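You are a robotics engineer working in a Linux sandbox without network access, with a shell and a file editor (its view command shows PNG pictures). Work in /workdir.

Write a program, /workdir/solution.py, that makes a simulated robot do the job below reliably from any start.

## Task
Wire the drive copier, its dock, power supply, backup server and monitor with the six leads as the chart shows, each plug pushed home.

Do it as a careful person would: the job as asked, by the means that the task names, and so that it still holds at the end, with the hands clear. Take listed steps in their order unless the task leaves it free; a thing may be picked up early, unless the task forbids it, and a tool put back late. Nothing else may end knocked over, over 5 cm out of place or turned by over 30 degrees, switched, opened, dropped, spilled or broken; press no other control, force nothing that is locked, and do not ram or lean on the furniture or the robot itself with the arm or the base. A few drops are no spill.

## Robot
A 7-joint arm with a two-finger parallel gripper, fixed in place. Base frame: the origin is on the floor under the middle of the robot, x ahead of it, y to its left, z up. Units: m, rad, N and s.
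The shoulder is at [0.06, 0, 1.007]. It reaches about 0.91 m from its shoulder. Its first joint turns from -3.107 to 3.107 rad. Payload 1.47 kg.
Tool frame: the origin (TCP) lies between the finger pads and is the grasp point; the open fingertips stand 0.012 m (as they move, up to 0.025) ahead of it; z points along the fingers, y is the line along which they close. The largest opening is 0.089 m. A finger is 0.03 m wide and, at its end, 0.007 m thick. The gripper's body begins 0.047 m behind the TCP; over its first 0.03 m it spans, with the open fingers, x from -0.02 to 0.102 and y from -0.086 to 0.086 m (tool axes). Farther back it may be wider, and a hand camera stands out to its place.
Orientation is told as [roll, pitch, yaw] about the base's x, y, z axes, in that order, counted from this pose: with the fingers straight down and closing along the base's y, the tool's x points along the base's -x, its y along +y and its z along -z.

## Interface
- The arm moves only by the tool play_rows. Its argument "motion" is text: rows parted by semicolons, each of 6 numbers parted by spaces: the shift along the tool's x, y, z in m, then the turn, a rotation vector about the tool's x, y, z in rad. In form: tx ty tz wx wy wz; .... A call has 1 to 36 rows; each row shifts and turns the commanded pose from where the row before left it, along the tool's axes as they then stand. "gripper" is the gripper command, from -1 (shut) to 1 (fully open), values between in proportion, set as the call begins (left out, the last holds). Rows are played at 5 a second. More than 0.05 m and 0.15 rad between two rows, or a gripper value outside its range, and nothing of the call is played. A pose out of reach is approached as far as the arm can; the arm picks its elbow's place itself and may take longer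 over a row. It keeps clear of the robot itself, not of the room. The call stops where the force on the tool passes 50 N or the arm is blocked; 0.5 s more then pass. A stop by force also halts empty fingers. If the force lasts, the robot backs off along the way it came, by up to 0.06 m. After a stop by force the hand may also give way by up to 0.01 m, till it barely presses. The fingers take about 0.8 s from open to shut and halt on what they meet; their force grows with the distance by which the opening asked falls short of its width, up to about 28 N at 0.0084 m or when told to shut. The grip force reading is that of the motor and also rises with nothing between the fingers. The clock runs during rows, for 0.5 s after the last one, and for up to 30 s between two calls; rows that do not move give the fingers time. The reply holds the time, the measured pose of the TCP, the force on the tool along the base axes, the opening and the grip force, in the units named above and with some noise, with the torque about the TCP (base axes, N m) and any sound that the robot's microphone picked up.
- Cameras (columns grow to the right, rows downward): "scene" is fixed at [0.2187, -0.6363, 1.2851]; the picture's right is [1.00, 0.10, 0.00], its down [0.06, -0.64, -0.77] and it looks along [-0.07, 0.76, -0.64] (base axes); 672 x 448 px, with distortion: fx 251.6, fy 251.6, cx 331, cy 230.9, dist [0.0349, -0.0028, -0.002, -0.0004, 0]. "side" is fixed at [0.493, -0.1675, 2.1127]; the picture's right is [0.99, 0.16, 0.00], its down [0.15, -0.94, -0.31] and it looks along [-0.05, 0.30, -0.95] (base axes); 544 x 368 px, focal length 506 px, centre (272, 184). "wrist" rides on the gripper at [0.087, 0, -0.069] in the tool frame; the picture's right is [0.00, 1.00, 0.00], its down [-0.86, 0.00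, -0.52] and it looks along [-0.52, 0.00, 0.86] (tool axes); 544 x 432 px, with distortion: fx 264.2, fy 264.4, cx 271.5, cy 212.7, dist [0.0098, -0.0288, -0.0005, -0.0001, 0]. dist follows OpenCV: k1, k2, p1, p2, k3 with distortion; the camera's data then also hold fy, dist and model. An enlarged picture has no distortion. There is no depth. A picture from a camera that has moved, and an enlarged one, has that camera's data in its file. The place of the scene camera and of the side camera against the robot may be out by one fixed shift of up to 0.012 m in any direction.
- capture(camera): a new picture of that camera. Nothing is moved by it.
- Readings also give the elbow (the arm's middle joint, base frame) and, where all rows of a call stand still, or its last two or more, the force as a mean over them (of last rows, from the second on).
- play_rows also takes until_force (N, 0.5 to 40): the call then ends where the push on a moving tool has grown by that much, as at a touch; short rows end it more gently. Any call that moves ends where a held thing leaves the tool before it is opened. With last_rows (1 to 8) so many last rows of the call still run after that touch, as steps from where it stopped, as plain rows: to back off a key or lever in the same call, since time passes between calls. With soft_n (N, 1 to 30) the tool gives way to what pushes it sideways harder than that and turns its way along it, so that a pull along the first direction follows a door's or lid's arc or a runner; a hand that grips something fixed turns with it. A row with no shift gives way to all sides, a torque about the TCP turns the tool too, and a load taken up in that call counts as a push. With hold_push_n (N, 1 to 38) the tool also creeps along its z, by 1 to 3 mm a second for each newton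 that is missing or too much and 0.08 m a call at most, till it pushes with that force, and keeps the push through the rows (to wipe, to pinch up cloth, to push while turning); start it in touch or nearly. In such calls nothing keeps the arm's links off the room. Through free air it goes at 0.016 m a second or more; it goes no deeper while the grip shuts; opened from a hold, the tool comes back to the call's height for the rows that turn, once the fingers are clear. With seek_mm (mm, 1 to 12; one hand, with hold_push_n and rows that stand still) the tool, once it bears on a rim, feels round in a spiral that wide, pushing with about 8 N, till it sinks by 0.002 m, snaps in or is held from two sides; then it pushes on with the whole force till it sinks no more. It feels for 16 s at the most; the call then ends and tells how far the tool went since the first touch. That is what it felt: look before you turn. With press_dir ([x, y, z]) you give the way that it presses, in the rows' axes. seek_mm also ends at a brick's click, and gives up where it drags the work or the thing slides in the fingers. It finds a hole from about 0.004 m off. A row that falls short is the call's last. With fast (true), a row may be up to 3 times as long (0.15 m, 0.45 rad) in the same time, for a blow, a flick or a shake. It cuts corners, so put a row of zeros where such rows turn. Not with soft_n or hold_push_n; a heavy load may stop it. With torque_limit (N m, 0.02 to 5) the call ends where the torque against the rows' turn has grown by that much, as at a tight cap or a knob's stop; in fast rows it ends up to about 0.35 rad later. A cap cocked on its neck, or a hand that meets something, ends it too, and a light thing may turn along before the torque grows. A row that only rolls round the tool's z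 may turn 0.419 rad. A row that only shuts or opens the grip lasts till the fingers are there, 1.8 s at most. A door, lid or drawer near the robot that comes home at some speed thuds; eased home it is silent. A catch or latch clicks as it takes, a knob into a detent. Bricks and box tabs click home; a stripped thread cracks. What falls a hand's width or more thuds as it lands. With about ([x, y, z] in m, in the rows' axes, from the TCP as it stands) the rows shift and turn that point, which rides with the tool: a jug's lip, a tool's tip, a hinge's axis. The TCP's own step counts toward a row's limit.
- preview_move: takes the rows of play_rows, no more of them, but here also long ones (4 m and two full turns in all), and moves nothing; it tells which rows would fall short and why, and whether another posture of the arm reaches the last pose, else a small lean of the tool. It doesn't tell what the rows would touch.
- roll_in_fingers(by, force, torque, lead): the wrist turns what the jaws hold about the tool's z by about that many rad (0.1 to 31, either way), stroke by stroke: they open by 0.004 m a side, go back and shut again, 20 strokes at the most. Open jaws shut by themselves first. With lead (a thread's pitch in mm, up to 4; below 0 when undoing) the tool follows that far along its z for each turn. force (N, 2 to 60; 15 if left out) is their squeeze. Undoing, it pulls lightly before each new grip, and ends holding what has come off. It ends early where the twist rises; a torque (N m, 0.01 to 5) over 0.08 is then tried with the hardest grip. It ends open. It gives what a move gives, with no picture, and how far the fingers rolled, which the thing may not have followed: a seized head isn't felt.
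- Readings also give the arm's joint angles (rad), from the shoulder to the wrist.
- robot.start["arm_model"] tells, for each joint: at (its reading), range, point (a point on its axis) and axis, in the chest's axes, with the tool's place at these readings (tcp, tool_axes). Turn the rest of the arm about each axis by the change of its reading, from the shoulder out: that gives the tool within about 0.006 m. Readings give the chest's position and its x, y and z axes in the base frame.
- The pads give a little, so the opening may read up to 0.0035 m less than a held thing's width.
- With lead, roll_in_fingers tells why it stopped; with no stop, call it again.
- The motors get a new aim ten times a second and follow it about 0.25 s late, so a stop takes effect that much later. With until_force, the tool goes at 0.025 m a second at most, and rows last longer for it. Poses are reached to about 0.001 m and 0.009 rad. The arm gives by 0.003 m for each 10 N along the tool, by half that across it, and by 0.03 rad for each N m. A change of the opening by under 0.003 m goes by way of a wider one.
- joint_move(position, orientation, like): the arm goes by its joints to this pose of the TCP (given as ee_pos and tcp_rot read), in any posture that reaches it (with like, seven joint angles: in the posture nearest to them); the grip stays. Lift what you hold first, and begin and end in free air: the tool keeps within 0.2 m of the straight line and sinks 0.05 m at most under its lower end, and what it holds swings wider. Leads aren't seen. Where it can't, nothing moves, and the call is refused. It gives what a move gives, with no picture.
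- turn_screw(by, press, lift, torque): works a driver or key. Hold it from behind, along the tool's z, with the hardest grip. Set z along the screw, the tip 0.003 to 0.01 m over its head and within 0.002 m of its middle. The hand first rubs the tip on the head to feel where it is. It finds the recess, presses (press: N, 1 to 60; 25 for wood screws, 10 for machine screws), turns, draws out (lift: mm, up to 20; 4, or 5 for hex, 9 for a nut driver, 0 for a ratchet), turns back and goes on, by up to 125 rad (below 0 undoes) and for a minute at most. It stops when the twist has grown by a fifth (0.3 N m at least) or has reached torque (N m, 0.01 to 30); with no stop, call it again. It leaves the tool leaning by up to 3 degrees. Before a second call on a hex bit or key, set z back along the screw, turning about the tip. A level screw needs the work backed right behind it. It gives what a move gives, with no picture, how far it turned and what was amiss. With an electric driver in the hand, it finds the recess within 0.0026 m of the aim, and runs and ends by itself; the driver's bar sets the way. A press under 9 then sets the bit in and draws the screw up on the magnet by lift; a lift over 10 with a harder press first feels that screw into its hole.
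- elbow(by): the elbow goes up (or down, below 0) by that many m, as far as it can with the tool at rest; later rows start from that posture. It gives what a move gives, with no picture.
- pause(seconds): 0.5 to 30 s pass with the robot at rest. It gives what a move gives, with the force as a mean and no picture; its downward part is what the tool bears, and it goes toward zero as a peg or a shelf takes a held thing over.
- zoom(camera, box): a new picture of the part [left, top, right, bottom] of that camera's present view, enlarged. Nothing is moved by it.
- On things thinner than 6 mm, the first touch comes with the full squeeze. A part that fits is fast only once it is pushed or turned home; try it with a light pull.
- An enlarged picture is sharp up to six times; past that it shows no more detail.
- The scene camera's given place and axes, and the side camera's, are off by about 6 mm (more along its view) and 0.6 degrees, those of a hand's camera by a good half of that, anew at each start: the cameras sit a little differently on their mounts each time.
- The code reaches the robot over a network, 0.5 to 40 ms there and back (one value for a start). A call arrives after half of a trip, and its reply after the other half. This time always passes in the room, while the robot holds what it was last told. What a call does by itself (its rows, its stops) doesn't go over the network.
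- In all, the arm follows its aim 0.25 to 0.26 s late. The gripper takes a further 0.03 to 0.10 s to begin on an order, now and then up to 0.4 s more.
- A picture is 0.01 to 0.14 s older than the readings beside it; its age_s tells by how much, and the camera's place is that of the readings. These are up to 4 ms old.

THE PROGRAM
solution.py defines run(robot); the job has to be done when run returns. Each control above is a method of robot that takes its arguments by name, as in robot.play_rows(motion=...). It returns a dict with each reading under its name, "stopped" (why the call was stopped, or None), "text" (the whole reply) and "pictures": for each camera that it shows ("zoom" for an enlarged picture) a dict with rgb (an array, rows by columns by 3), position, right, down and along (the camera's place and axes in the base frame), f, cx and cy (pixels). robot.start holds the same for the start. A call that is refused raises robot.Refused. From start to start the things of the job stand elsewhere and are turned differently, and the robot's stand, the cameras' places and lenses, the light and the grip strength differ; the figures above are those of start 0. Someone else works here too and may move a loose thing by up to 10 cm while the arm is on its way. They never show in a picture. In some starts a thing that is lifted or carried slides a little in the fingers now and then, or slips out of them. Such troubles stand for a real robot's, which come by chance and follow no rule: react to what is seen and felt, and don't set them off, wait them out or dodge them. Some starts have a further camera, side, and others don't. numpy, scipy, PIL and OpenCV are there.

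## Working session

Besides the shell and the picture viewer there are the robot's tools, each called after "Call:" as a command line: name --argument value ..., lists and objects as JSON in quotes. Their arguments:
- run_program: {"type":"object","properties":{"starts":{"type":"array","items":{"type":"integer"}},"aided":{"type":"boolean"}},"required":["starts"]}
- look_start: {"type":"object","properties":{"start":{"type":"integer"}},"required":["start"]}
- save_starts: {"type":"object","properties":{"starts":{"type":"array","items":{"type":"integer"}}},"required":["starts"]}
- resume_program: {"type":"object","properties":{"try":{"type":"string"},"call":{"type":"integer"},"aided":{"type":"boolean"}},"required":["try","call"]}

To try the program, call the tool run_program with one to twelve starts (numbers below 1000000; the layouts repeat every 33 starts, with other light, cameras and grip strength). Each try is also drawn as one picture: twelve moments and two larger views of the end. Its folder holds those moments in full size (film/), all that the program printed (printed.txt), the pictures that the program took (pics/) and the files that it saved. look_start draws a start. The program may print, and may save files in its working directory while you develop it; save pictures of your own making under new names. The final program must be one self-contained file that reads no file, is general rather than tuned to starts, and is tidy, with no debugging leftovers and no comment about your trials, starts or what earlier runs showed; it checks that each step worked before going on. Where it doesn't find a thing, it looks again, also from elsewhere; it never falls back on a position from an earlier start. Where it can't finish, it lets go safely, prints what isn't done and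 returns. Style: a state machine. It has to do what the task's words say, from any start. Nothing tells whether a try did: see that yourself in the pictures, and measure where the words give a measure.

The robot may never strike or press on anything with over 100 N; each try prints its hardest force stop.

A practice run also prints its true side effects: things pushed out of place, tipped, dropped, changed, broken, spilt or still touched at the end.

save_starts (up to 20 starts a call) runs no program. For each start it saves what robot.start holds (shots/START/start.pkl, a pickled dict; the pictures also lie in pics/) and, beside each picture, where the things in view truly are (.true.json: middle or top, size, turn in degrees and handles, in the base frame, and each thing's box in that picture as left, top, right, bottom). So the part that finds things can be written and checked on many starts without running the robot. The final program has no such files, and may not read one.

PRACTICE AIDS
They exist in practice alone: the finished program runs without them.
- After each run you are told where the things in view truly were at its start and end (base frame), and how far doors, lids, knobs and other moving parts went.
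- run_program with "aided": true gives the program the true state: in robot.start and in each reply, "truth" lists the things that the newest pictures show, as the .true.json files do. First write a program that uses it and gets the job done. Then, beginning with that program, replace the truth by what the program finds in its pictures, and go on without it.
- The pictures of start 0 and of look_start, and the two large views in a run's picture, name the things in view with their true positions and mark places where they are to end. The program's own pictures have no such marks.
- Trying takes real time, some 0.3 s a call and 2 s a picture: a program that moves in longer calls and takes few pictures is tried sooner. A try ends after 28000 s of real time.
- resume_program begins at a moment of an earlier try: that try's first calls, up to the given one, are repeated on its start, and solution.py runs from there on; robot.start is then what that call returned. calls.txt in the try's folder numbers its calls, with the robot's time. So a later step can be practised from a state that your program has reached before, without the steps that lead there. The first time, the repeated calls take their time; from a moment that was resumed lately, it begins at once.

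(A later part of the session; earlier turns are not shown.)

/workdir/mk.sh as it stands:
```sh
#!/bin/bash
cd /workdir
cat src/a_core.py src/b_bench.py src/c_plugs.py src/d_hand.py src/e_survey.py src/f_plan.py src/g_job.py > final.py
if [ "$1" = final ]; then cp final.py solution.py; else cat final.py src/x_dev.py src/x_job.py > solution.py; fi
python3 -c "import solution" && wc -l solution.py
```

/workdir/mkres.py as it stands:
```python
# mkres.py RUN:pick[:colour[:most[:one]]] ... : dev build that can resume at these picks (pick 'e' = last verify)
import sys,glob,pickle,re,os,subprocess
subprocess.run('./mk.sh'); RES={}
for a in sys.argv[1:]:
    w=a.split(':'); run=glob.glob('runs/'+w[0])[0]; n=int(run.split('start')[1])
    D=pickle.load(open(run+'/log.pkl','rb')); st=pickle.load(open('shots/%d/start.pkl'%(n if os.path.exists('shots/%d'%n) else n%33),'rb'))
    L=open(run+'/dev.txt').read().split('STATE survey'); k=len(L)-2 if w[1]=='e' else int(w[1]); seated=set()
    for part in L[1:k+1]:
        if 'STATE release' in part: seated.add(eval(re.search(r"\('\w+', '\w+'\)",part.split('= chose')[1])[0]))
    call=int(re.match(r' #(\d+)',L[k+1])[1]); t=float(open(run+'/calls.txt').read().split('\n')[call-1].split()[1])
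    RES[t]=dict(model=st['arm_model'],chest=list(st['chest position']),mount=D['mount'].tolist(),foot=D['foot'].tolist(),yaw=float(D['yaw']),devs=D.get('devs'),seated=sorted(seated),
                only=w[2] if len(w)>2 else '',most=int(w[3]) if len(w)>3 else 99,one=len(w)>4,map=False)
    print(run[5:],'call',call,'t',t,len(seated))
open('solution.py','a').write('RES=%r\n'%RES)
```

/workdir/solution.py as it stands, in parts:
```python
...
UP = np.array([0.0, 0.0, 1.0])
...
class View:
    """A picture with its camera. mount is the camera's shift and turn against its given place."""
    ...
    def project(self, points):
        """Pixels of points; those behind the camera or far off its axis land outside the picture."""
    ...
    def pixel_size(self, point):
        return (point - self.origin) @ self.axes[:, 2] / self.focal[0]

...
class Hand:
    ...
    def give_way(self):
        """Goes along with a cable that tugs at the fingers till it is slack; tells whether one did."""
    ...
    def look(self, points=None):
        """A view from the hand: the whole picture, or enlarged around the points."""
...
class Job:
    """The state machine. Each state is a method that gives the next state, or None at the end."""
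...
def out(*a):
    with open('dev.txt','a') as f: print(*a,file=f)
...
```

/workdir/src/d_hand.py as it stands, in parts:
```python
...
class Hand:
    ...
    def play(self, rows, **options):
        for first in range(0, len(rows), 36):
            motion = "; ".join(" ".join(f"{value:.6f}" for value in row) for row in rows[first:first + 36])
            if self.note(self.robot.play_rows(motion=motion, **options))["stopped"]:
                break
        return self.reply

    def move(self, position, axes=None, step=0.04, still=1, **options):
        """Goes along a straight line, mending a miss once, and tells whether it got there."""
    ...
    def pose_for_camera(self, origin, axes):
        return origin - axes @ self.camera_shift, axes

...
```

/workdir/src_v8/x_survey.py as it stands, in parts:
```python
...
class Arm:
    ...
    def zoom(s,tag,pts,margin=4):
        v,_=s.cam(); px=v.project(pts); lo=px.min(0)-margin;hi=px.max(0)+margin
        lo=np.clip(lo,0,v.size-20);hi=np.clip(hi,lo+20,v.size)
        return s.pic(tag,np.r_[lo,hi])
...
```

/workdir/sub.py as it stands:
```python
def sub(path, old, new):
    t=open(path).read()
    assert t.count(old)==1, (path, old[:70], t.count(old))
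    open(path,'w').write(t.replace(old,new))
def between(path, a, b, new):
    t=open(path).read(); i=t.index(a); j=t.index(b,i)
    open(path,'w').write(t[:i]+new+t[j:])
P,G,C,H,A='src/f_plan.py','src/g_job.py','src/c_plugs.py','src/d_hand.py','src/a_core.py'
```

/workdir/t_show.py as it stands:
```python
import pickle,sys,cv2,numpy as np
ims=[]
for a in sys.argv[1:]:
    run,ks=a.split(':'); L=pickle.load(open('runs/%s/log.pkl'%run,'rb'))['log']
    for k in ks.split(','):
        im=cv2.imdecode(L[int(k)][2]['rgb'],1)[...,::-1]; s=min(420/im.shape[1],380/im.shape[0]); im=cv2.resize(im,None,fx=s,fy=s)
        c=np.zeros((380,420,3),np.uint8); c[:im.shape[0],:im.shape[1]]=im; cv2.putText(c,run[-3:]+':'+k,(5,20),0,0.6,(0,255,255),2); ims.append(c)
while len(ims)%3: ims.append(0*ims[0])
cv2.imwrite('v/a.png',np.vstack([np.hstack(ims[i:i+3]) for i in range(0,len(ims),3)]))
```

```bash
cd /workdir && grep -E "pull_cable|give_way|heard|= plan" runs/035_start119/dev.txt | grep -v "STATE" | sed -E 's/ q \[[^]]*\]//; s/play_rows //' | cut -c1-170
```

```text
  = plan tilt 15 skew 0 roll 0 flip 1 along 0 open 15 cost 0.1 pull at (185 -128) by (74 31)
   #33 move<pull_cable t 1146.0 p [0.6085, 0.0302, 0.7834] F [-1.1, 0.2, 0.0] w 0.0031  
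   #34 move<pull_cable t 1150.2 p [0.683, -0.0009, 0.7834] F [0.1, 0.9, 0.1] w 0.0031  
   #35 pause settle<give_way<pull_cable t 1151.2 p [0.6829, -0.0008, 0.7835] F [-0.3, -0.4, 0.2] M [0.19, -0.04, -0.2] w 0.0031  
   #36 move<pull_cable t 1152.9 p [0.6818, -0.0007, 0.7711] F [-0.1, -0.5, -0.7] w 0.0031  
   #37 open<let_go<pull_cable t 1154.0 p [0.6819, -0.0007, 0.7713] F [0.7, 0.7, -0.1] w 0.0154  
   #38 move<let_go<pull_cable t 1155.5 p [0.6817, -0.0006, 0.8404] F [-0.4, 1.2, -0.6] w 0.0154  
   #39 pause settle<give_way<let_go<pull_cable t 1156.6 p [0.6822, -0.0008, 0.8408] F [-0.3, -0.3, -0.1] M [-0.04, 0.09, -0.05] w 0.0154  
  = plan tilt 38 skew 0 roll 0 flip 0 along -14 open 25 cost 1.3 direct
   #71 press<push t 1208.6 p [0.5802, 0.1905, 0.7979] F [-0.1, -0.3, 0.0] w 0.0148 STOP ['the tool went since the first touch: [0.0074, 0.007, 0.0022]', 'heard: snap', 's
  = plan tilt 45 skew 0 roll 0 flip 0 along 0 open 15 cost 3.9 pull at (-132 -76) by (0 -150)
   #181 pause settle<give_way<let_go<give_up t 1332.7 p [0.4196, 0.2844, 0.8424] F [0.2, -0.8, 0.3] M [0.07, 0.12, -0.02] w 0.0233  
  = plan tilt 15 skew 0 roll 0 flip 0 along 0 open 15 cost 4.9 pull at (-138 -104) by (106 -106)
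   #208 pause settle<give_way<let_go<give_up t 1370.2 p [0.3952, 0.2757, 0.8405] F [0.3, -0.3, 0.0] M [0.06, -0.03, -0.05] w 0.0148  
  = plan tilt 45 skew 0 roll 0 flip 0 along 0 open 15 cost 3.1 pull at (-131 -86) by (57 -139)
   #233 move<pull_cable t 1407.2 p [0.4102, 0.2764, 0.7829] F [-1.1, 0.5, -0.8] w 0.0036  
   #234 move<pull_cable t 1408.8 p [0.4061, 0.2629, 0.7845] F [1.6, 0.9, -0.9] w 0.0036 STOP 
   #235 pause settle<give_way<pull_cable t 1409.8 p [0.4059, 0.2636, 0.7834] F [1.2, 1.2, -0.1] M [2.4, 1.23, 0.35] w 0.0036  
   #236 move<give_way<pull_cable t 1411.7 p [0.426, 0.2752, 0.7832] F [-2.1, 0.7, -1.1] w 0.0036  
   #237 pause settle<give_way<pull_cable t 1412.8 p [0.4261, 0.2751, 0.7832] F [-1.9, 0.1, 1.2] M [-1.77, 0.51, -0.35] w 0.0036  
   #238 move<give_way<pull_cable t 1414.5 p [0.4036, 0.2823, 0.7844] F [3.0, 0.1, 0.6] w 0.0036  
   #239 pause settle<give_way<pull_cable t 1415.5 p [0.4034, 0.2823, 0.7842] F [2.4, 0.0, -0.7] M [2.89, -0.02, 0.2] w 0.0036  
   #240 move<give_way<pull_cable t 1417.2 p [0.4284, 0.2815, 0.7828] F [-2.3, 1.1, 0.1] w 0.0036  
   #241 move<pull_cable t 1418.9 p [0.4277, 0.2812, 0.7704] F [0.0, -0.2, 0.9] w 0.0036  
   #242 open<let_go<pull_cable t 1420.0 p [0.4274, 0.2813, 0.7704] F [-0.2, 1.0, 0.2] w 0.0151  
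   #243 move<let_go<pull_cable t 1421.6 p [0.4267, 0.2812, 0.8416] F [-0.2, -0.5, 0.5] w 0.0155  
   #244 pause settle<give_way<let_go<pull_cable t 1422.6 p [0.4268, 0.281, 0.8412] F [0.1, 0.6, -0.3] M [0.14, 0.04, -0.11] w 0.0155  
  = plan tilt 30 skew 0 roll 0 flip 0 along 0 open 15 cost 4.9 pull at (-147 -97) by (57 -139)
   #273 pause settle<give_way<let_go<give_up t 1465.1 p [0.3932, 0.2874, 0.8421] F [-0.3, -0.3, -0.4] M [-0.05, 0.11, -0.28] w 0.0234  
  = plan tilt 38 skew 0 roll 0 flip 0 along -11 open 27 cost 0.8 direct
   #324 press<push t 1540.5 p [0.2409, 0.5309, 0.7969] F [-1.5, -0.4, 2.0] w 0.0169 STOP ['the tool went since the first touch: [0.0058, 0.0054, 0.0016]', 'heard: snap', 
  = plan tilt 15 skew 0 roll 0 flip 0 along 0 open 15 cost 0.2 pull at (-184 -123) by (106 -106)
   #356 move<pull_cable t 1587.0 p [0.3496, 0.2924, 0.7832] F [-0.4, 0.7, -1.1] w 0.0028  
   #357 move<pull_cable t 1588.9 p [0.3486, 0.2695, 0.7828] F [-0.4, 1.4, -0.5] w 0.0028 STOP 
   #358 pause settle<give_way<pull_cable t 1589.9 p [0.3487, 0.2698, 0.7829] F [-1.3, 2.3, -0.1] M [-0.47, 1.26, -0.03] w 0.0028  
   #359 move<give_way<pull_cable t 1591.7 p [0.3398, 0.293, 0.783] F [-0.3, -0.7, -0.7] w 0.0028  
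   #360 pause settle<give_way<pull_cable t 1592.7 p [0.3398, 0.2929, 0.7831] F [-0.5, -0.8, -0.1] M [0.35, -0.63, 0.21] w 0.0028  
   #361 move<pull_cable t 1594.4 p [0.3401, 0.2932, 0.7695] F [0.2, -0.6, 0.5] w 0.0028  
   #362 open<let_go<pull_cable t 1595.5 p [0.34, 0.2932, 0.7695] F [0.0, -0.2, 0.7] w 0.0146  
   #363 move<let_go<pull_cable t 1597.0 p [0.3387, 0.2934, 0.8388] F [-0.2, -1.4, -0.3] w 0.0146  
   #364 pause settle<give_way<let_go<pull_cable t 1598.0 p [0.3392, 0.2933, 0.8389] F [0.5, 0.2, 0.1] M [-0.01, 0.04, -0.31] w 0.0146  
  = plan tilt 45 skew 0 roll 0 flip 1 along 0 open 15 cost 0.9 pull at (-181 -125) by (46 19)
   #427 move<pull_cable t 1685.8 p [0.3461, 0.2858, 0.7826] F [0.5, -0.6, -0.4] w 0.0029  
   #428 move<pull_cable t 1688.8 p [0.3889, 0.2718, 0.7856] F [-0.9, 1.9, -0.2] w 0.0029 STOP 
   #429 pause settle<give_way<pull_cable t 1689.8 p [0.3889, 0.2719, 0.7857] F [-0.8, 1.6, 1.0] M [-1.03, 1.53, -0.01] w 0.0029  
   #430 move<give_way<pull_cable t 1691.7 p [0.3755, 0.292, 0.7865] F [0.3, 0.0, 0.6] w 0.0029  
   #431 pause settle<give_way<pull_cable t 1692.7 p [0.3755, 0.292, 0.7865] F [0.6, 0.4, 0.1] M [0.09, -0.45, -0.13] w 0.0029  
   #432 move<pull_cable t 1694.6 p [0.3756, 0.2926, 0.7695] F [0.9, -0.4, 0.0] w 0.0029  
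   #433 open<let_go<pull_cable t 1695.8 p [0.3756, 0.2926, 0.7697] F [0.6, 0.3, 0.9] w 0.0147  
   #434 move<let_go<pull_cable t 1697.3 p [0.3743, 0.2919, 0.8403] F [-1.0, -0.6, -0.1] w 0.0147  
   #435 pause settle<give_way<let_go<pull_cable t 1698.3 p [0.3743, 0.292, 0.8404] F [0.2, -0.4, -0.1] M [0.04, 0.16, 0.31] w 0.0147  
  = plan tilt 30 skew 0 roll 0 flip 1 along 0 open 15 cost 3.7 pull at (-155 -95) by (-57 -57)
   #464 pause settle<give_way<let_go<give_up t 1738.3 p [0.391, 0.2916, 0.8416] F [0.3, 0.7, -0.4] M [0.03, -0.15, 0.08] w 0.0148  
  = plan tilt 45 skew 0 roll 0 flip 1 along 0 open 15 cost 3.0 pull at (-155 -95) by (-57 -57)
   #495 move<pull_cable t 1787.6 p [0.3865, 0.2883, 0.784] F [-0.1, 0.1, -1.2] w 0.0027  
   #496 move<pull_cable t 1791.5 p [0.307, 0.2886, 0.7853] F [-0.1, -0.7, 0.2] w 0.0027  
   #497 pause settle<give_way<pull_cable t 1792.5 p [0.3072, 0.2885, 0.7853] F [0.7, -0.1, -0.3] M [0.28, -0.11, 0.05] w 0.0027  
   #498 move<pull_cable t 1794.2 p [0.3078, 0.2888, 0.772] F [0.5, 0.0, -0.3] w 0.0027  
   #499 open<let_go<pull_cable t 1795.3 p [0.3078, 0.2888, 0.7721] F [0.5, -0.2, -0.7] w 0.0153  
   #500 move<let_go<pull_cable t 1796.9 p [0.3067, 0.2891, 0.8428] F [-0.4, 0.4, 0.2] w 0.0153  
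   #501 pause settle<give_way<let_go<pull_cable t 1797.9 p [0.3067, 0.2894, 0.8426] F [-1.2, 0.6, 0.5] M [-0.19, 0.08, 0.08] w 0.0153  
  = plan tilt 30 skew 0 roll 0 flip 1 along 0 open 15 cost 1.5 pull at (-165 -116) by (74 31)
   #531 move<pull_cable t 1846.0 p [0.3664, 0.2844, 0.7845] F [0.2, -0.7, -0.7] w 0.0033  
   #532 move<pull_cable t 1850.2 p [0.4422, 0.2533, 0.785] F [0.1, 2.1, -0.3] w 0.0033  ['heard: pop']
   #533 pause settle<give_way<pull_cable t 1851.2 p [0.442, 0.2533, 0.7849] F [-0.1, -0.1, -0.1] M [-0.24, 0.28, 0.21] w 0.0033  
   #534 move<pull_cable t 1852.9 p [0.4417, 0.2538, 0.7723] F [0.6, 0.5, 0.3] w 0.0033  
   #535 open<let_go<pull_cable t 1854.0 p [0.4416, 0.2539, 0.7723] F [-0.7, -0.1, 0.6] w 0.0155  
   #536 move<let_go<pull_cable t 1855.6 p [0.4419, 0.2527, 0.8405] F [-0.1, -0.6, -0.5] w 0.0155  
   #537 pause settle<give_way<let_go<pull_cable t 1856.6 p [0.4419, 0.2528, 0.8414] F [-0.3, 0.2, 0.0] M [0.28, 0.3, -0.34] w 0.0155  
  = plan tilt 30 skew 0 roll 0 flip 0 along 7 open 27 cost 3.2 via red (-395.0 -115.0 5.5) yaw 0 pitch 0 roll 0 fit 0.94
   #603 pause settle<give_way<let_go<lay_down t 1930.2 p [0.2109, 0.4498, 0.8415] F [1.3, 0.5, -0.6] M [-0.09, 0.24, -0.16] w 0.0267  
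  = plan tilt 45 skew 0 roll 0 flip 0 along -10 open 27 cost 0.0 direct
   #637 press<push t 1980.8 p [0.2434, 0.5337, 0.7989] F [-1.0, -0.6, -1.2] w 0.0176 STOP ['the tool went since the first touch: [0.0052, 0.0054, 0.0017]', 'heard: snap',
  = plan tilt 15 skew 0 roll 0 flip 1 along 0 open 15 cost 0.0 pull at (-182 -116) by (139 57)
   #665 move<pull_cable t 2028.2 p [0.357, 0.2988, 0.783] F [-0.5, 0.0, -0.2] w 0.0026  
   #666 move<pull_cable t 2032.9 p [0.4444, 0.2626, 0.7835] F [-1.9, 1.1, 0.6] w 0.0026 STOP 
   #667 pause settle<give_way<pull_cable t 2033.9 p [0.4439, 0.2629, 0.7836] F [-1.8, -0.2, -0.4] M [-1.63, 0.74, 0.24] w 0.0026  
   #668 move<give_way<pull_cable t 2035.6 p [0.4216, 0.2725, 0.7841] F [0.6, -0.4, 0.2] w 0.0026  
   #669 pause settle<give_way<pull_cable t 2036.6 p [0.4218, 0.2724, 0.784] F [-0.4, 0.2, 0.6] M [-0.45, -0.1, -0.44] w 0.0026  
   #670 move<pull_cable t 2038.3 p [0.4214, 0.2717, 0.7697] F [0.5, -0.6, 0.3] w 0.0026  
   #671 open<let_go<pull_cable t 2039.5 p [0.4214, 0.2717, 0.7697] F [0.0, -0.3, -0.9] w 0.0152  
   #672 move<let_go<pull_cable t 2041.0 p [0.4223, 0.272, 0.8398] F [-0.1, 0.1, -0.5] w 0.0152  
   #673 pause settle<give_way<let_go<pull_cable t 2042.0 p [0.4222, 0.2722, 0.8395] F [0.6, 0.3, 0.5] M [0.11, 0.19, 0.07] w 0.0152  
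  = plan tilt 45 skew 0 roll 0 flip 0 along 0 open 15 cost 3.8 pull at (-130 -97) by (-78 -78)
   #699 move<pull_cable t 2082.8 p [0.3993, 0.2734, 0.7831] F [0.4, -0.3, 0.5] w 0.0033  
   #700 move<pull_cable t 2087.9 p [0.2895, 0.274, 0.7827] F [0.2, 0.1, -1.2] w 0.0033  
   #701 pause settle<give_way<pull_cable t 2088.9 p [0.2897, 0.2739, 0.7827] F [-0.2, 0.3, -0.1] M [0.08, -0.25, 0.19] w 0.0033  
   #702 move<pull_cable t 2090.7 p [0.2889, 0.2739, 0.7712] F [-0.4, -0.1, 0.1] w 0.0033  
   #703 open<let_go<pull_cable t 2091.8 p [0.2889, 0.2739, 0.7712] F [0.0, -0.8, 0.4] w 0.0152  
   #704 move<let_go<pull_cable t 2093.3 p [0.2887, 0.273, 0.8402] F [-0.2, 0.8, 0.0] w 0.0152  
   #705 pause settle<give_way<let_go<pull_cable t 2094.3 p [0.289, 0.2733, 0.8406] F [-0.2, 0.2, 0.0] M [0.09, 0.1, 0.15] w 0.0152  
  = plan tilt 45 skew 0 roll 0 flip 0 along 0 open 15 cost 1.0 pull at (-235 -74) by (0 -150)
   #735 move<pull_cable t 2138.4 p [0.3481, 0.3568, 0.7833] F [-0.6, -0.5, -0.6] w 0.0032  
   #736 move<pull_cable t 2139.6 p [0.3452, 0.3533, 0.7844] F [1.8, 1.2, -0.2] w 0.0032 STOP 
   #737 pause settle<give_way<pull_cable t 2140.6 p [0.3452, 0.3535, 0.7839] F [0.4, 0.6, -0.4] M [1.01, 0.73, -0.84] w 0.0032  
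   #738 move<give_way<pull_cable t 2141.9 p [0.3512, 0.3584, 0.7835] F [-2.2, -0.5, -0.2] w 0.0029 STOP 
   #739 pause settle<give_way<pull_cable t 2142.9 p [0.3514, 0.3584, 0.7837] F [-2.4, -0.8, -1.1] M [-2.19, -1.37, -0.2] w 0.0029  
   #740 move<give_way<pull_cable t 2144.7 p [0.3301, 0.3451, 0.7837] F [-0.3, 0.3, -1.2] w 0.0029  
   #741 pause settle<give_way<pull_cable t 2145.7 p [0.3302, 0.345, 0.7836] F [0.0, 0.4, 0.2] M [0.22, 0.71, 0.08] w 0.0029  
   #742 move<pull_cable t 2147.4 p [0.3306, 0.3455, 0.7709] F [0.2, 0.2, 0.6] w 0.0029  
   #743 open<let_go<pull_cable t 2148.5 p [0.3306, 0.3455, 0.7709] F [-0.4, 0.7, -0.1] w 0.0149  
   #744 move<let_go<pull_cable t 2150.0 p [0.3304, 0.3444, 0.8408] F [0.3, 0.2, -1.0] w 0.0149  
   #745 pause settle<give_way<let_go<pull_cable t 2151.1 p [0.3307, 0.3448, 0.8411] F [0.6, 0.8, -0.3] M [-0.04, -0.05, 0.06] w 0.0149  
  = plan tilt 15 skew 0 roll 0 flip 0 along 0 open 15 cost 0.2 pull at (-250 -77) by (0 -110)
   #775 move<pull_cable t 2196.0 p [0.3364, 0.3688, 0.7837] F [0.4, 0.3, -0.2] w 0.0028  
   #776 move<pull_cable t 2201.1 p [0.2592, 0.2926, 0.7837] F [-0.6, 1.1, -0.3] w 0.0028  
   #777 pause settle<give_way<pull_cable t 2202.1 p [0.2593, 0.2927, 0.7837] F [-0.9, -1.1, 0.4] M [-0.22, 0.34, -0.2] w 0.0028  
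   #778 move<pull_cable t 2203.8 p [0.2598, 0.2925, 0.7737] F [-0.5, -0.4, 1.5] w 0.0028 STOP 
   #779 open<let_go<pull_cable t 2204.9 p [0.2597, 0.2924, 0.7738] F [-0.7, -0.1, 0.0] w 0.0149  
   #780 move<let_go<pull_cable t 2206.5 p [0.2592, 0.2918, 0.8436] F [0.6, 1.2, -0.5] w 0.0149  
   #781 pause settle<give_way<let_go<pull_cable t 2207.5 p [0.2594, 0.2919, 0.8433] F [0.0, -0.8, 0.0] M [-0.13, 0.04, 0.14] w 0.0149  
  = plan tilt 30 skew 0 roll 0 flip 0 along -15 open 27 cost 5.6 direct
   #823 pause settle<give_way<let_go<give_up t 2291.4 p [0.4993, 0.2362, 0.8723] F [-0.1, 0.1, -0.1] M [0.14, -0.05, -0.07] w 0.0267  
  = plan tilt 30 skew 0 roll 0 flip 0 along 0 open 15 cost 5.0 pull at (-165 -81) by (57 -139)
   #854 pause settle<give_way<let_go<give_up t 2339.6 p [0.3925, 0.3078, 0.8417] F [-0.8, 0.6, -1.4] M [0.05, -0.19, -0.56] w 0.0229  
  = plan tilt 45 skew 0 roll 0 flip 0 along 0 open 15 cost 4.1 pull at (-191 -91) by (-74 -31)
   #912 pause settle<give_way<let_go<give_up t 2432.2 p [0.364, 0.3173, 0.8382] F [0.0, -1.3, -0.3] M [-0.02, -0.57, -0.63] w 0.0149  
   #914 joint_move joint_move<swing_to<swing<perch t 2435.8 p [0.2242, 0.2888, 1.0902] F [-0.3, -1.7, -0.5] w 0.0149  ['heard: thud']
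  = plan tilt 45 skew 0 roll 0 flip 0 along -10 open 27 cost 1.7 direct
   #951 press<push t 2499.3 p [0.5114, 0.2626, 0.7983] F [-0.5, -0.9, -0.4] w 0.0171 STOP ['the tool went since the first touch: [0.0065, 0.0064, 0.0024]', 'heard: snap',
  = plan tilt 30 skew 0 roll 0 flip 1 along 0 open 15 cost 0.3 pull at (-180 -89) by (106 -106)
   #979 move<pull_cable t 2546.6 p [0.377, 0.3146, 0.7845] F [0.2, -0.2, -0.6] w 0.0033  
   #980 move<pull_cable t 2551.8 p [0.3753, 0.2114, 0.7839] F [0.7, 1.9, 0.6] w 0.0033 STOP 
   #981 pause settle<give_way<pull_cable t 2552.8 p [0.3753, 0.2112, 0.7838] F [1.8, 2.4, -0.8] M [0.82, 2.6, -0.01] w 0.0033  
   #982 move<give_way<pull_cable t 2554.5 p [0.3831, 0.2348, 0.7835] F [0.5, 0.2, -0.4] w 0.0033  
   #983 pause settle<give_way<pull_cable t 2555.5 p [0.3831, 0.2346, 0.7835] F [-0.2, 0.2, -0.5] M [0.38, 0.13, 0.12] w 0.0033  
   #984 move<pull_cable t 2557.2 p [0.3837, 0.2345, 0.7748] F [0.1, -0.4, 0.7] w 0.0033 STOP 
   #985 open<let_go<pull_cable t 2558.3 p [0.3836, 0.2344, 0.7748] F [0.1, 0.0, 0.6] w 0.0152  
   #986 move<let_go<pull_cable t 2559.8 p [0.3832, 0.2346, 0.8435] F [-0.2, -0.2, 0.3] w 0.0152  
   #987 pause settle<give_way<let_go<pull_cable t 2560.8 p [0.3832, 0.2346, 0.844] F [0.9, 1.0, 0.4] M [-0.06, -0.24, -0.03] w 0.0152  
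  = plan tilt 45 skew 0 roll 0 flip 1 along 0 open 15 cost 1.8 pull at (-178 -152) by (31 74)
   #1014 move<pull_cable t 2601.6 p [0.3302, 0.2715, 0.7831] F [-0.5, -0.1, 0.1] w 0.0032  
   #1015 move<pull_cable t 2605.5 p [0.4059, 0.3014, 0.7835] F [-0.5, 0.4, -0.4] w 0.0032  
   #1016 pause settle<give_way<pull_cable t 2606.5 p [0.4057, 0.3013, 0.7835] F [-1.1, -0.4, -0.8] M [-0.5, -0.29, 0.24] w 0.0032  
   #1017 move<pull_cable t 2608.3 p [0.4045, 0.3011, 0.7716] F [0.2, -1.0, 1.4] w 0.0032  
   #1018 open<let_go<pull_cable t 2609.4 p [0.4043, 0.3011, 0.7712] F [-0.4, 0.0, 0.6] w 0.0148  
   #1019 move<let_go<pull_cable t 2610.9 p [0.4036, 0.3025, 0.8411] F [-0.4, -0.5, 0.7] w 0.0148  
   #1020 pause settle<give_way<let_go<pull_cable t 2611.9 p [0.4037, 0.3025, 0.8408] F [-0.4, 0.3, -0.7] M [0.09, 0.1, 0.02] w 0.0148  
  = plan tilt 15 skew 0 roll 0 flip 1 along 0 open 15 cost 0.5 pull at (-210 -131) by (150 0)
   #1052 move<pull_cable t 2666.2 p [0.3234, 0.3046, 0.783] F [0.1, 0.9, -0.2] w 0.0034  
   #1053 move<pull_cable t 2672.5 p [0.4178, 0.2156, 0.7841] F [-1.0, 3.1, -0.2] w 0.0034 STOP 
   #1054 pause settle<give_way<pull_cable t 2673.5 p [0.4175, 0.2152, 0.7842] F [-1.1, 2.3, -0.8] M [-0.86, 2.52, -0.17] w 0.0034  
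   #1055 move<give_way<pull_cable t 2675.4 p [0.4084, 0.2379, 0.7827] F [0.0, -0.3, -0.5] w 0.0034  
   #1056 pause settle<give_way<pull_cable t 2676.4 p [0.4083, 0.2377, 0.7826] F [-1.4, 0.2, 0.7] M [-0.58, 0.0, -0.2] w 0.0034  
   #1057 move<pull_cable t 2678.2 p [0.4083, 0.2386, 0.7712] F [-0.1, 0.2, -0.1] w 0.0034  
   #1058 open<let_go<pull_cable t 2679.3 p [0.4094, 0.2392, 0.7712] F [-0.7, -0.2, 0.9] w 0.0152  
   #1059 move<let_go<pull_cable t 2680.8 p [0.4069, 0.2382, 0.8404] F [-0.6, 1.0, -0.5] w 0.0152  
   #1060 pause settle<give_way<let_go<pull_cable t 2681.8 p [0.4072, 0.2382, 0.8402] F [-0.4, 0.9, -0.4] M [-0.41, 1.21, -0.89] w 0.0152  
   #1061 move<give_way<let_go<pull_cable t 2683.5 p [0.4009, 0.2627, 0.84] F [-0.4, 0.0, -1.2] w 0.016  
   #1062 pause settle<give_way<let_go<pull_cable t 2684.6 p [0.4009, 0.2625, 0.84] F [-0.1, 0.5, -0.4] M [0.05, -0.09, -0.34] w 0.016  
   #1063 move<let_go<pull_cable t 2685.7 p [0.401, 0.2624, 0.8703] F [-0.3, 0.1, -0.9] w 0.016  
   #1064 pause settle<give_way<let_go<pull_cable t 2686.7 p [0.4011, 0.2622, 0.8699] F [0.2, 0.6, 0.0] M [0.16, 0.05, -0.17] w 0.016  
  = plan tilt 38 skew 24 roll 0 flip 0 along -14 open 37 cost 4.5 direct
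  = plan tilt 38 skew 24 roll 0 flip 0 along -14 open 37 cost 4.5 via green (-65.0 -115.0 5.5) yaw 0 pitch 0 roll 0 fit 0.88
   #1094 pause settle<give_way<let_go<give_up t 2730.0 p [0.4238, 0.2082, 0.8935] F [-0.5, -0.6, 0.4] M [0.09, -0.09, 0.13] w 0.0368  
  = plan tilt 45 skew 0 roll 0 flip 0 along -10 open 27 cost 1.4 direct
   #1131 press<push t 2791.2 p [0.5455, 0.2262, 0.7962] F [-1.9, 0.1, 0.7] w 0.0172 STOP ['the tool went since the first touch: [0.0059, 0.0044, 0.0016]', 'heard: snap', 
  = plan tilt 45 skew 0 roll 0 flip 1 along 0 open 15 cost 1.3 pull at (-106 -111) by (57 -57)
   #1164 move<pull_cable t 2842.9 p [0.4094, 0.2477, 0.7838] F [0.3, -0.6, -0.1] w 0.0026  
   #1165 move<pull_cable t 2846.8 p [0.4068, 0.1691, 0.783] F [0.3, 0.3, 0.4] w 0.0026  ['heard: pop']
   #1166 pause settle<give_way<pull_cable t 2847.8 p [0.4067, 0.1692, 0.7829] F [0.4, -0.2, 0.7] M [0.01, 0.37, -0.01] w 0.0026  
   #1167 move<pull_cable t 2849.6 p [0.4073, 0.1689, 0.7707] F [-0.1, 0.1, 0.5] w 0.0026  
   #1168 open<let_go<pull_cable t 2850.7 p [0.4073, 0.1689, 0.7708] F [0.6, 0.0, 0.1] w 0.0147  
   #1169 move<let_go<pull_cable t 2852.2 p [0.4064, 0.1697, 0.8407] F [-0.5, 0.7, 0.2] w 0.0147  
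   #1170 pause settle<give_way<let_go<pull_cable t 2853.2 p [0.4066, 0.1699, 0.8405] F [-0.5, 0.1, -0.4] M [-0.19, 0.14, -0.03] w 0.0147  
  = plan tilt 45 skew 0 roll 0 flip 0 along 7 open 27 cost 2.9 via red (-395.0 -115.0 5.5) yaw 0 pitch 0 roll 0 fit 0.95
   #1309 pause settle<give_way<let_go<lay_down t 3014.5 p [0.2088, 0.4476, 0.84] F [-0.2, 0.0, -0.5] M [0.04, -0.06, 0.05] w 0.0272  
  = plan tilt 45 skew 0 roll 0 flip 0 along -10 open 27 cost 0.3 direct
   #1342 press<push t 3063.9 p [0.2423, 0.532, 0.7983] F [-0.8, -0.1, 0.8] w 0.0169 STOP ['the tool went since the first touch: [0.0064, 0.0067, 0.0027]', 'heard: snap', 
  = plan tilt 45 skew -24 roll 0 flip 0 along -13 open 37 cost 1.7 direct
   #1383 press<push t 3147.2 p [0.2737, 0.4908, 0.7967] F [0.1, 1.1, -0.7] w 0.0172 STOP ['the tool went since the first touch: [0.0072, 0.006, 0.0017]', 'heard: snap', '
```

```bash
cd /workdir && awk '/STATE verify/{v++} v>=1' runs/035_start119/dev.txt | head -110 | grep -E "= |reseat|heard" | sed -E 's/ q \[[^]]*\]//; s/play_rows //' | cut -c1-190 | head -40; grep -n "pic" runs/035_start119/dev.txt | sed -n '12,50p' | grep -v STATE | awk '{printf "%s:%s ", $NF, substr($4,1,12)}'
```

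```text
  = gaps dock POWER 1.1 y0 f0.88
  = gaps supply DOCK -0.1 y1 f0.97 | COPIER 2.7 y-3 f0.94
  = gaps copier POWER 0.4 y-4 f0.80 | NETWORK -0.2 y0 f0.96 | SCREEN 0.3 y1 f0.93
  = gaps server NETWORK -0.1 y1 f0.95
  = gaps monitor SCREEN 0.0 y-2 f0.89
STATE reseat #109 pic 31 real 170
   #110 open<reseat t 1244.5 p [0.7622, -0.0707, 0.9679] F [0.2, -1.1, -0.6] w 0.024  
   #111 joint_move joint_move<swing_to<swing<reseat t 1247.3 p [0.3931, 0.3449, 0.9205] F [-0.4, 0.2, -0.4] w 0.024  
   #112 move<swing_to<swing<reseat t 1248.3 p [0.3944, 0.3446, 0.8531] F [-1.0, -0.4, -0.1] w 0.024  
   #113 move<reseat t 1252.2 p [0.4087, 0.3581, 0.7927] F [0.0, 0.0, 0.3] w 0.024  
   #114 reseat t 1254.1 p [0.4084, 0.358, 0.7926] F [-0.2, -0.7, -0.7] w 0.0122  
   #115 move<reseat t 1255.0 p [0.4098, 0.3569, 0.7928] F [-1.6, -1.1, 2.0] w 0.0123  
   #116 press<reseat t 1257.1 p [0.4119, 0.3595, 0.7926] F [-13.3, -13.0, 8.7] w 0.0123  
   #117 press<rock_home<_r<reseat t 1258.7 p [0.412, 0.3599, 0.7921] F [-19.2, -20.7, 12.0] w 0.0123  
   #118 press<rock_home<_r<reseat t 1263.4 p [0.4125, 0.3602, 0.7902] F [-18.0, -20.5, 8.2] w 0.0123  
  = rock from -0.4 False
   #119 open<withdraw<reseat t 1264.9 p [0.4125, 0.3605, 0.7901] F [0.8, 0.0, -0.3] w 0.02  
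   #120 move<withdraw<reseat t 1267.2 p [0.3729, 0.3205, 0.8632] F [-0.6, -0.3, -0.1] w 0.02  
   #121 move<withdraw<reseat t 1268.0 p [0.3638, 0.3138, 0.8635] F [-0.1, 0.7, -0.4] w 0.02  
  = reseat ('supply', 'COPIER') black (-189.4 -16.6 33.9) yaw -3 pitch 0 roll -1 fit 0.94
  = gaps dock POWER 1.1 y0 f0.86
  = gaps supply DOCK -0.5 y1 f0.95 | COPIER 0.4 y-0 f0.91
  = gaps copier POWER 0.3 y-4 f0.80 | NETWORK -0.3 y0 f0.96 | SCREEN 0.4 y1 f0.91
  = gaps server NETWORK 0.0 y1 f0.97
  = gaps monitor SCREEN -0.1 y-2 f0.90
  = loose r(-423 -112)87/0.94 | r(-407 -20)89/0.93 | g(-306 -183)137/0.98 | g(-306 -135)114/0.97
  = chose red (-407.2 -19.5 6.0) yaw 89 pitch -0 roll 0 fit 0.93 ('copier', 'SOURCE')
  = by_body limit 4.3 tangle 0.00 False 0s
  = plug red (-407.1 -20.0 6.2) yaw 89 pitch -1 roll -0 fit 0.95 
  = plan tilt 45 skew 0 roll 0 flip 0 along 0 open 15 cost 3.9 pull at (-132 -76) by (0 -150)
8:look<scan<su 9:look<scan<su 10:look<scan<su 11:look<scan<su 12:look<close_v 13:look<close_v 14:look<measure 15:look<plugs_a 16:look<plugs_a 17:look<plugs_a 18:look<plugs_a 19:look<plugs_a 20:look<plugs_a 21:look<plugs_a 22:look<plugs_a 23:look<plugs_a 24:look<plugs_a 25:look<plugs_a 26:look<plugs_a 27:look<plugs_a 28:look<plugs_a 29:look<plugs_a 30:look<plugs_a 31:look<plugs_a 32:look<plugs_a 
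```

```bash
cd /workdir && grep STORY runs/027_start119/dev.txt; grep -E "= loose" runs/027_start119/dev.txt | sed -n '1,3p' | cut -c1-200; python3 t_show.py 035_start119:8,9,10,11 >/dev/null
```

```text
STORY 12 F 0wp+ 1wL 2wp+ 3rC 4bkp+ 5bp+ 6rC 7rL 8rp+ 9rC 10rBx 11rp+ 12pp+ 13pp+ 14gp+ 15gp+ 16yp+ 17yC 18yp+ VR VR V 20pp+ V
  = loose r(-419 -60)87/0.94 | r(-423 -112)87/0.94 | g(-365 -213)98/0.97 | g(-371 -161)98/0.96 | w(-57 -66)83/0.83 | w(-64 -117)83/0.79 | b(-5 -250)52/0.89 | b(27 -209)52/0.89 | y(142 -79)96/0.97 | y(
  = loose r(-419 -60)87/0.94 | r(-422 -112)87/0.94 | g(-365 -213)98/0.97 | g(-371 -161)98/0.96 | w(-119 -94)-24/0.79 | b(27 -209)52/0.90 | b(-5 -250)52/0.90 | y(142 -79)96/0.98 | y(148 -131)96/0.95 | 
  = loose r(-420 -60)86/0.94 | r(-424 -112)87/0.94 | g(-365 -213)98/0.97 | g(-371 -161)98/0.96 | w(-75 -106)14/0.82 | b(-4 -250)52/0.91 | b(28 -209)52/0.89 | y(143 -79)96/0.96 | y(148 -131)96/0.94 | p
```

View /workdir/v/a.png

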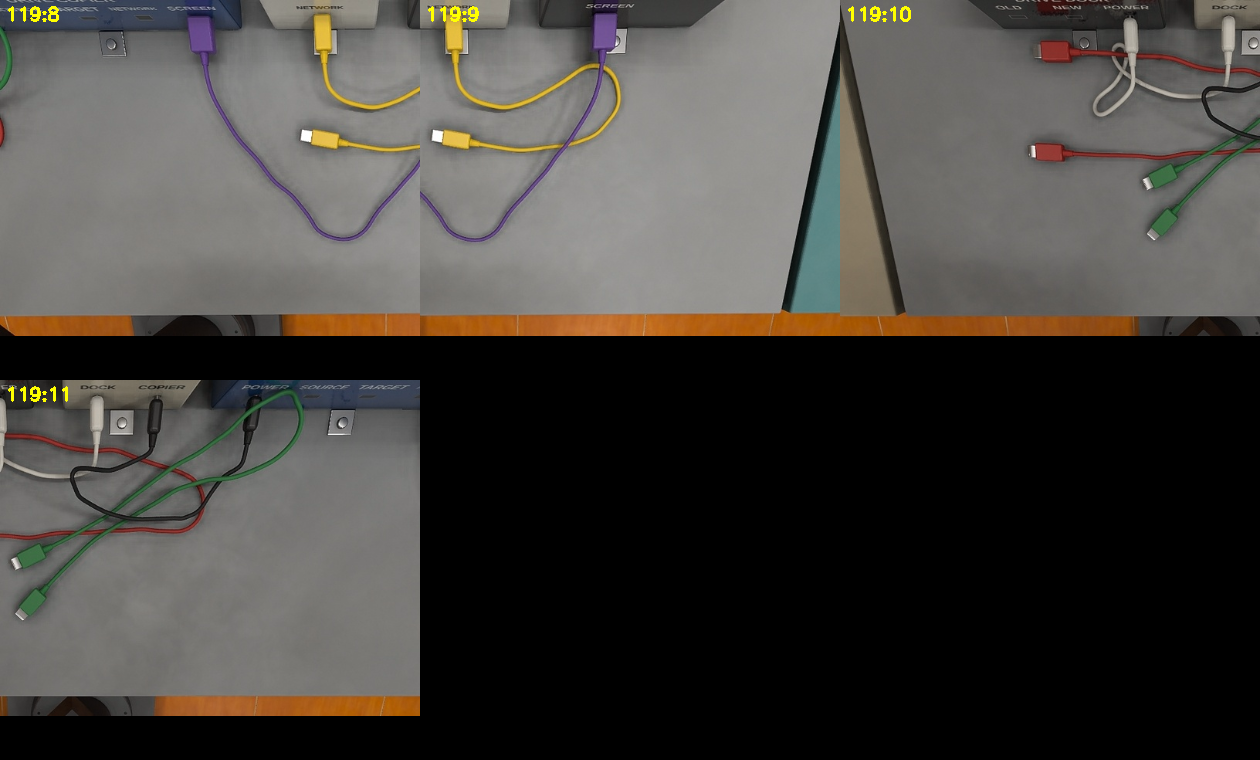

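```bash
cd /workdir && python3 - <<'E'
from sub import *
between(H,'            tug = np.array(','    def pose_for_camera(','''            tug = np.array(self.reply["mean force"]) * [1, 1, 0]
            strength = float(np.linalg.norm(tug))
            if strength < 1.0:
                return steps > 0
            self.move(self.position + 0.025 * tug / strength, step=0.005, until_force=min(strength + 2, 10))
        return True

''')
E
python3 mkres.py 027_start126:10 029_start144:14 029_start145:13 030_start177:12 > /dev/null
```

```text
(no output)
```

Call:
resume_program --try "029_start145" --call 510

```text
start 145: the program ran to its end; ended at 978 s after 98 calls; force stops 0; side effects: none; picture: runs/036_start145/film.png
truly, at the start (base frame, m): red lead middle [0.302, 0.314, 0.742]; red plug middle [0.2, 0.439, 0.745], turned 30.0 degrees; red plug middle [0.245, 0.466, 0.745], turned 30.0 degrees; green lead middle [0.193, 0.386, 0.742]; green plug middle [0.099, 0.479, 0.745], turned 74.0 degrees; green plug middle [0.113, 0.529, 0.745], turned 74.0 degrees; white lead middle [0.527, 0.192, 0.743]; white plug middle [0.425, 0.186, 0.746], turned 79.0 degrees; white plug middle [0.435, 0.237, 0.746], turned 79.0 degrees; black lead middle [0.359, 0.093, 0.743]; black plug middle [0.286, 0.165, 0.746], turned 31.0 degrees; black plug middle [0.331, 0.191, 0.746], turned 31.0 degrees; yellow lead middle [0.69, 0.068, 0.743]; yellow plug middle [0.578, 0.101, 0.746], turned 66.0 degrees; yellow plug middle [0.598, 0.147, 0.746], turned 67.0 degrees; purple lead middle [0.574, -0.142, 0.742]
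truly, at the end (base frame, m): red lead middle [0.312, 0.369, 0.76]; red plug middle [0.218, 0.579, 0.773], turned -44.0 degrees; red plug middle [0.487, 0.31, 0.774], turned -45.0 degrees; green lead middle [0.296, 0.331, 0.755]; green plug middle [0.253, 0.543, 0.774], turned -45.0 degrees; green plug middle [0.522, 0.274, 0.775], turned -45.0 degrees; white lead middle [0.27, 0.417, 0.764]; white plug middle [0.289, 0.508, 0.774], turned -44.0 degrees; white plug middle [0.351, 0.446, 0.774], turned -45.0 degrees; black lead middle [0.352, 0.308, 0.758]; black plug middle [0.389, 0.408, 0.774], turned -45.0 degrees; black plug middle [0.452, 0.346, 0.774], turned -45.0 degrees; yellow lead middle [0.537, 0.108, 0.757]; yellow plug middle [0.559, 0.241, 0.774], turned -45.0 degrees; yellow plug middle [0.672, 0.127, 0.774], turned -45.0 degrees; purple lead middle [0.597, 0.037, 0.756]
12  0yC. V
```

Call:
resume_program --try "030_start177" --call 499

```text
start 177: the program ran to its end; ended at 1137 s after 230 calls; force stops 0; side effects: none; picture: runs/037_start177/film.png
truly, at the start (base frame, m): red lead middle [0.434, 0.36, 0.742]; red plug middle [0.303, 0.456, 0.745], turned 45.0 degrees; red plug middle [0.34, 0.492, 0.745], turned 45.0 degrees; green lead middle [0.343, 0.26, 0.742]; green plug middle [0.215, 0.329, 0.745], turned 75.0 degrees; green plug middle [0.228, 0.379, 0.745], turned 75.0 degrees; white lead middle [0.566, 0.222, 0.743]; white plug middle [0.472, 0.264, 0.746], turned 52.0 degrees; white plug middle [0.504, 0.305, 0.746], turned 52.0 degrees; black lead middle [0.599, -0.04, 0.743]; black plug middle [0.525, 0.01, 0.746], turned 17.0 degrees; black plug middle [0.575, 0.025, 0.746], turned 17.0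 degrees; yellow lead middle [0.775, -0.059, 0.743]; yellow plug middle [0.693, 0.027, 0.746], turned 34.0 degrees; yellow plug middle [0.737, 0.055, 0.746], turned 30.0 degrees; purple lead middle [0.745, -0.173, 0.743]
truly, at the end (base frame, m): red lead middle [0.418, 0.312, 0.761]; red plug middle [0.359, 0.508, 0.774], turned -45.0 degrees; red plug middle [0.627, 0.24, 0.774], turned -48.0 degrees; green lead middle [0.436, 0.258, 0.754]; green plug middle [0.395, 0.473, 0.774], turned -45.0 degrees; green plug middle [0.664, 0.204, 0.774], turned -45.0 degrees; white lead middle [0.429, 0.342, 0.756]; white plug middle [0.492, 0.375, 0.773], turned -45.0 degrees; white plug middle [0.43, 0.437, 0.773], turned -45.0 degrees; black lead middle [0.528, 0.233, 0.765]; black plug middle [0.531, 0.337, 0.775], turned -44.0 degrees; black plug middle [0.593, 0.275, 0.774], turned -45.0 degrees; yellow lead middle [0.681, 0.034, 0.757]; yellow plug middle [0.7, 0.17, 0.774], turned -45.0 degrees; yellow plug middle [0.814, 0.057, 0.774], turned -45.0 degrees; purple lead middle [0.733, -0.03, 0.758]
12  0yC. V... V
```

Call:
resume_program --try "029_start144" --call 532

```text
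start 144: the program ran to its end; ended at 1201 s after 225 calls; force stops 0; side effects: none; picture: runs/038_start144/film.png
truly, at the start (base frame, m): red lead middle [0.434, 0.36, 0.742]; red plug middle [0.303, 0.456, 0.745], turned 45.0 degrees; red plug middle [0.34, 0.492, 0.745], turned 45.0 degrees; green lead middle [0.343, 0.26, 0.742]; green plug middle [0.215, 0.329, 0.745], turned 75.0 degrees; green plug middle [0.228, 0.379, 0.745], turned 75.0 degrees; white lead middle [0.566, 0.222, 0.743]; white plug middle [0.472, 0.264, 0.746], turned 52.0 degrees; white plug middle [0.504, 0.305, 0.746], turned 52.0 degrees; black lead middle [0.599, -0.04, 0.743]; black plug middle [0.525, 0.01, 0.746], turned 17.0 degrees; black plug middle [0.575, 0.025, 0.746], turned 17.0 degrees; yellow lead middle [0.775, -0.059, 0.743]; yellow plug middle [0.693, 0.027, 0.746], turned 34.0 degrees; yellow plug middle [0.737, 0.055, 0.746], turned 30.0 degrees; purple lead middle [0.745, -0.173, 0.743]
truly, at the end (base frame, m): red lead middle [0.415, 0.304, 0.754]; red plug middle [0.36, 0.508, 0.774], turned -44.0 degrees; red plug middle [0.628, 0.239, 0.772], turned -45.0 degrees; green lead middle [0.45, 0.256, 0.752]; green plug middle [0.395, 0.472, 0.772], turned -45.0 degrees; green plug middle [0.664, 0.204, 0.774], turned -45.0 degrees; white lead middle [0.428, 0.323, 0.761]; white plug middle [0.43, 0.437, 0.774], turned -45.0 degrees; white plug middle [0.493, 0.375, 0.774], turned -45.0 degrees; black lead middle [0.531, 0.233, 0.766]; black plug middle [0.531, 0.337, 0.774], turned -45.0 degrees; black plug middle [0.593, 0.275, 0.774], turned -45.0 degrees; yellow lead middle [0.681, 0.034, 0.757]; yellow plug middle [0.7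, 0.17, 0.774], turned -45.0 degrees; yellow plug middle [0.813, 0.057, 0.774], turned -45.0 degrees; purple lead middle [0.736, -0.031, 0.757]
12  0yC... VRkRkR V
```

```bash
cd /workdir; for r in runs/03[678]*; do echo $r; grep -E "pause.*give_way|heard: (pop|thud)" $r/dev.txt | sed -E 's/ q \[[^]]*\]//; s/play_rows //; s/ F \[[^]]*\]//; s/pause settle<//' | cut -c1-130 | head -12; done
```

```text
runs/036_start145
   #34 give_way<pull_cable t 899.0 p [0.5129, 0.0247, 0.7847] M [1.29, 1.19, -0.08] w 0.0026  
   #36 give_way<pull_cable t 901.7 p [0.5302, 0.0416, 0.7845] M [-0.14, 0.14, -0.43] w 0.0026  
   #40 give_way<let_go<pull_cable t 907.1 p [0.5314, 0.0415, 0.8407] M [0.25, -0.04, -0.11] w 0.0146  
runs/037_start177
   #35 give_way<pull_cable t 861.2 p [0.6496, -0.0305, 0.783] M [1.63, 2.04, -0.34] w 0.0028  
   #37 give_way<pull_cable t 864.2 p [0.6642, -0.0113, 0.783] M [-0.09, -0.12, -0.16] w 0.0032  
   #41 give_way<let_go<pull_cable t 869.7 p [0.6639, -0.0118, 0.8401] M [0.17, 0.02, -0.29] w 0.0145  
   #42 move<rise<swing_to<swing t 871.0 p [0.6653, -0.0128, 0.9795] w 0.0153  ['heard: pop']
runs/038_start144
   #34 give_way<pull_cable t 913.4 p [0.6488, -0.0302, 0.7834] M [1.82, 2.15, 0.3] w 0.0035  
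   #36 give_way<pull_cable t 916.1 p [0.6651, -0.0121, 0.7832] M [-0.08, 0.12, -0.25] w 0.0035  
   #40 give_way<let_go<pull_cable t 921.7 p [0.6639, -0.0121, 0.8403] M [0.33, 0.23, -0.22] w 0.0148  
```

```bash
cd /workdir && cat > src/x_peek.py <<'E'
_lg=Job.let_go
class _Done(Exception): pass
def _l(self):
    h=self.hand
    def shot(tag):
        out('  = shot',tag); h.look(); 
        for c in ('side','scene'):
            if c in h.robot.start['pictures'] or c=='scene':
                try:
                    v=View(h.robot.capture(camera=c)['pictures'][c]); p=v.project(h.position-0.02*UP); r=0.11/v.pixel_size(h.position)
                    h.robot.zoom(camera=c,box=[int(max(p[0]-r,0)),int(max(p[1]-r,0)),int(min(p[0]+r,v.size[0])),int(min(p[1]+r,v.size[1]))])
                except Exception as e: out('no',c,e)
    shot('before'); _lg(self); shot('after')
    for k in range(3):
        h.move(h.position+0.02*UP,step=0.005,until_force=2.5); h.give_way(); 
    shot('higher'); raise _Done
Job.let_go=_l
E
python3 mkres.py 030_start177:12 > /dev/null && cat src/x_peek.py >> solution.py
```

```text
(no output)
```

Call:
resume_program --try "030_start177" --call 499

```text
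start 177: the program ran to its end; ended at 879 s after 58 calls; force stops 0; side effects: none; picture: runs/039_start177/film.png
truly, at the start (base frame, m): red lead middle [0.434, 0.36, 0.742]; red plug middle [0.303, 0.456, 0.745], turned 45.0 degrees; red plug middle [0.34, 0.492, 0.745], turned 45.0 degrees; green lead middle [0.343, 0.26, 0.742]; green plug middle [0.215, 0.329, 0.745], turned 75.0 degrees; green plug middle [0.228, 0.379, 0.745], turned 75.0 degrees; white lead middle [0.566, 0.222, 0.743]; white plug middle [0.472, 0.264, 0.746], turned 52.0 degrees; white plug middle [0.504, 0.305, 0.746], turned 52.0 degrees; black lead middle [0.599, -0.04, 0.743]; black plug middle [0.525, 0.01, 0.746], turned 17.0 degrees; black plug middle [0.575, 0.025, 0.746], turned 17.0 degrees; yellow lead middle [0.775, -0.059, 0.743]; yellow plug middle [0.693, 0.027, 0.746], turned 34.0 degrees; yellow plug middle [0.737, 0.055, 0.746], turned 30.0 degrees; purple lead middle [0.745, -0.173, 0.743]
truly, at the end (base frame, m): red lead middle [0.411, 0.313, 0.766]; red plug middle [0.359, 0.508, 0.774], turned -45.0 degrees; red plug middle [0.627, 0.24, 0.774], turned -48.0 degrees; green lead middle [0.343, 0.26, 0.742]; green plug middle [0.215, 0.329, 0.745], turned 75.0 degrees; green plug middle [0.228, 0.379, 0.745], turned 75.0 degrees; white lead middle [0.429, 0.341, 0.757]; white plug middle [0.492, 0.375, 0.773], turned -45.0 degrees; white plug middle [0.43, 0.437, 0.773], turned -45.0 degrees; black lead middle [0.529, 0.233, 0.765]; black plug middle [0.531, 0.337, 0.775], turned -44.0 degrees; black plug middle [0.593, 0.275, 0.774], turned -45.0 degrees; yellow lead middle [0.743, -0.061, 0.75]; yellow plug middle [0.648, 0.022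, 0.746], turned 28.0 degrees; yellow plug middle [0.814, 0.057, 0.774], turned -45.0 degrees; purple lead middle [0.734, -0.031, 0.758]
9  0y CRASH
```

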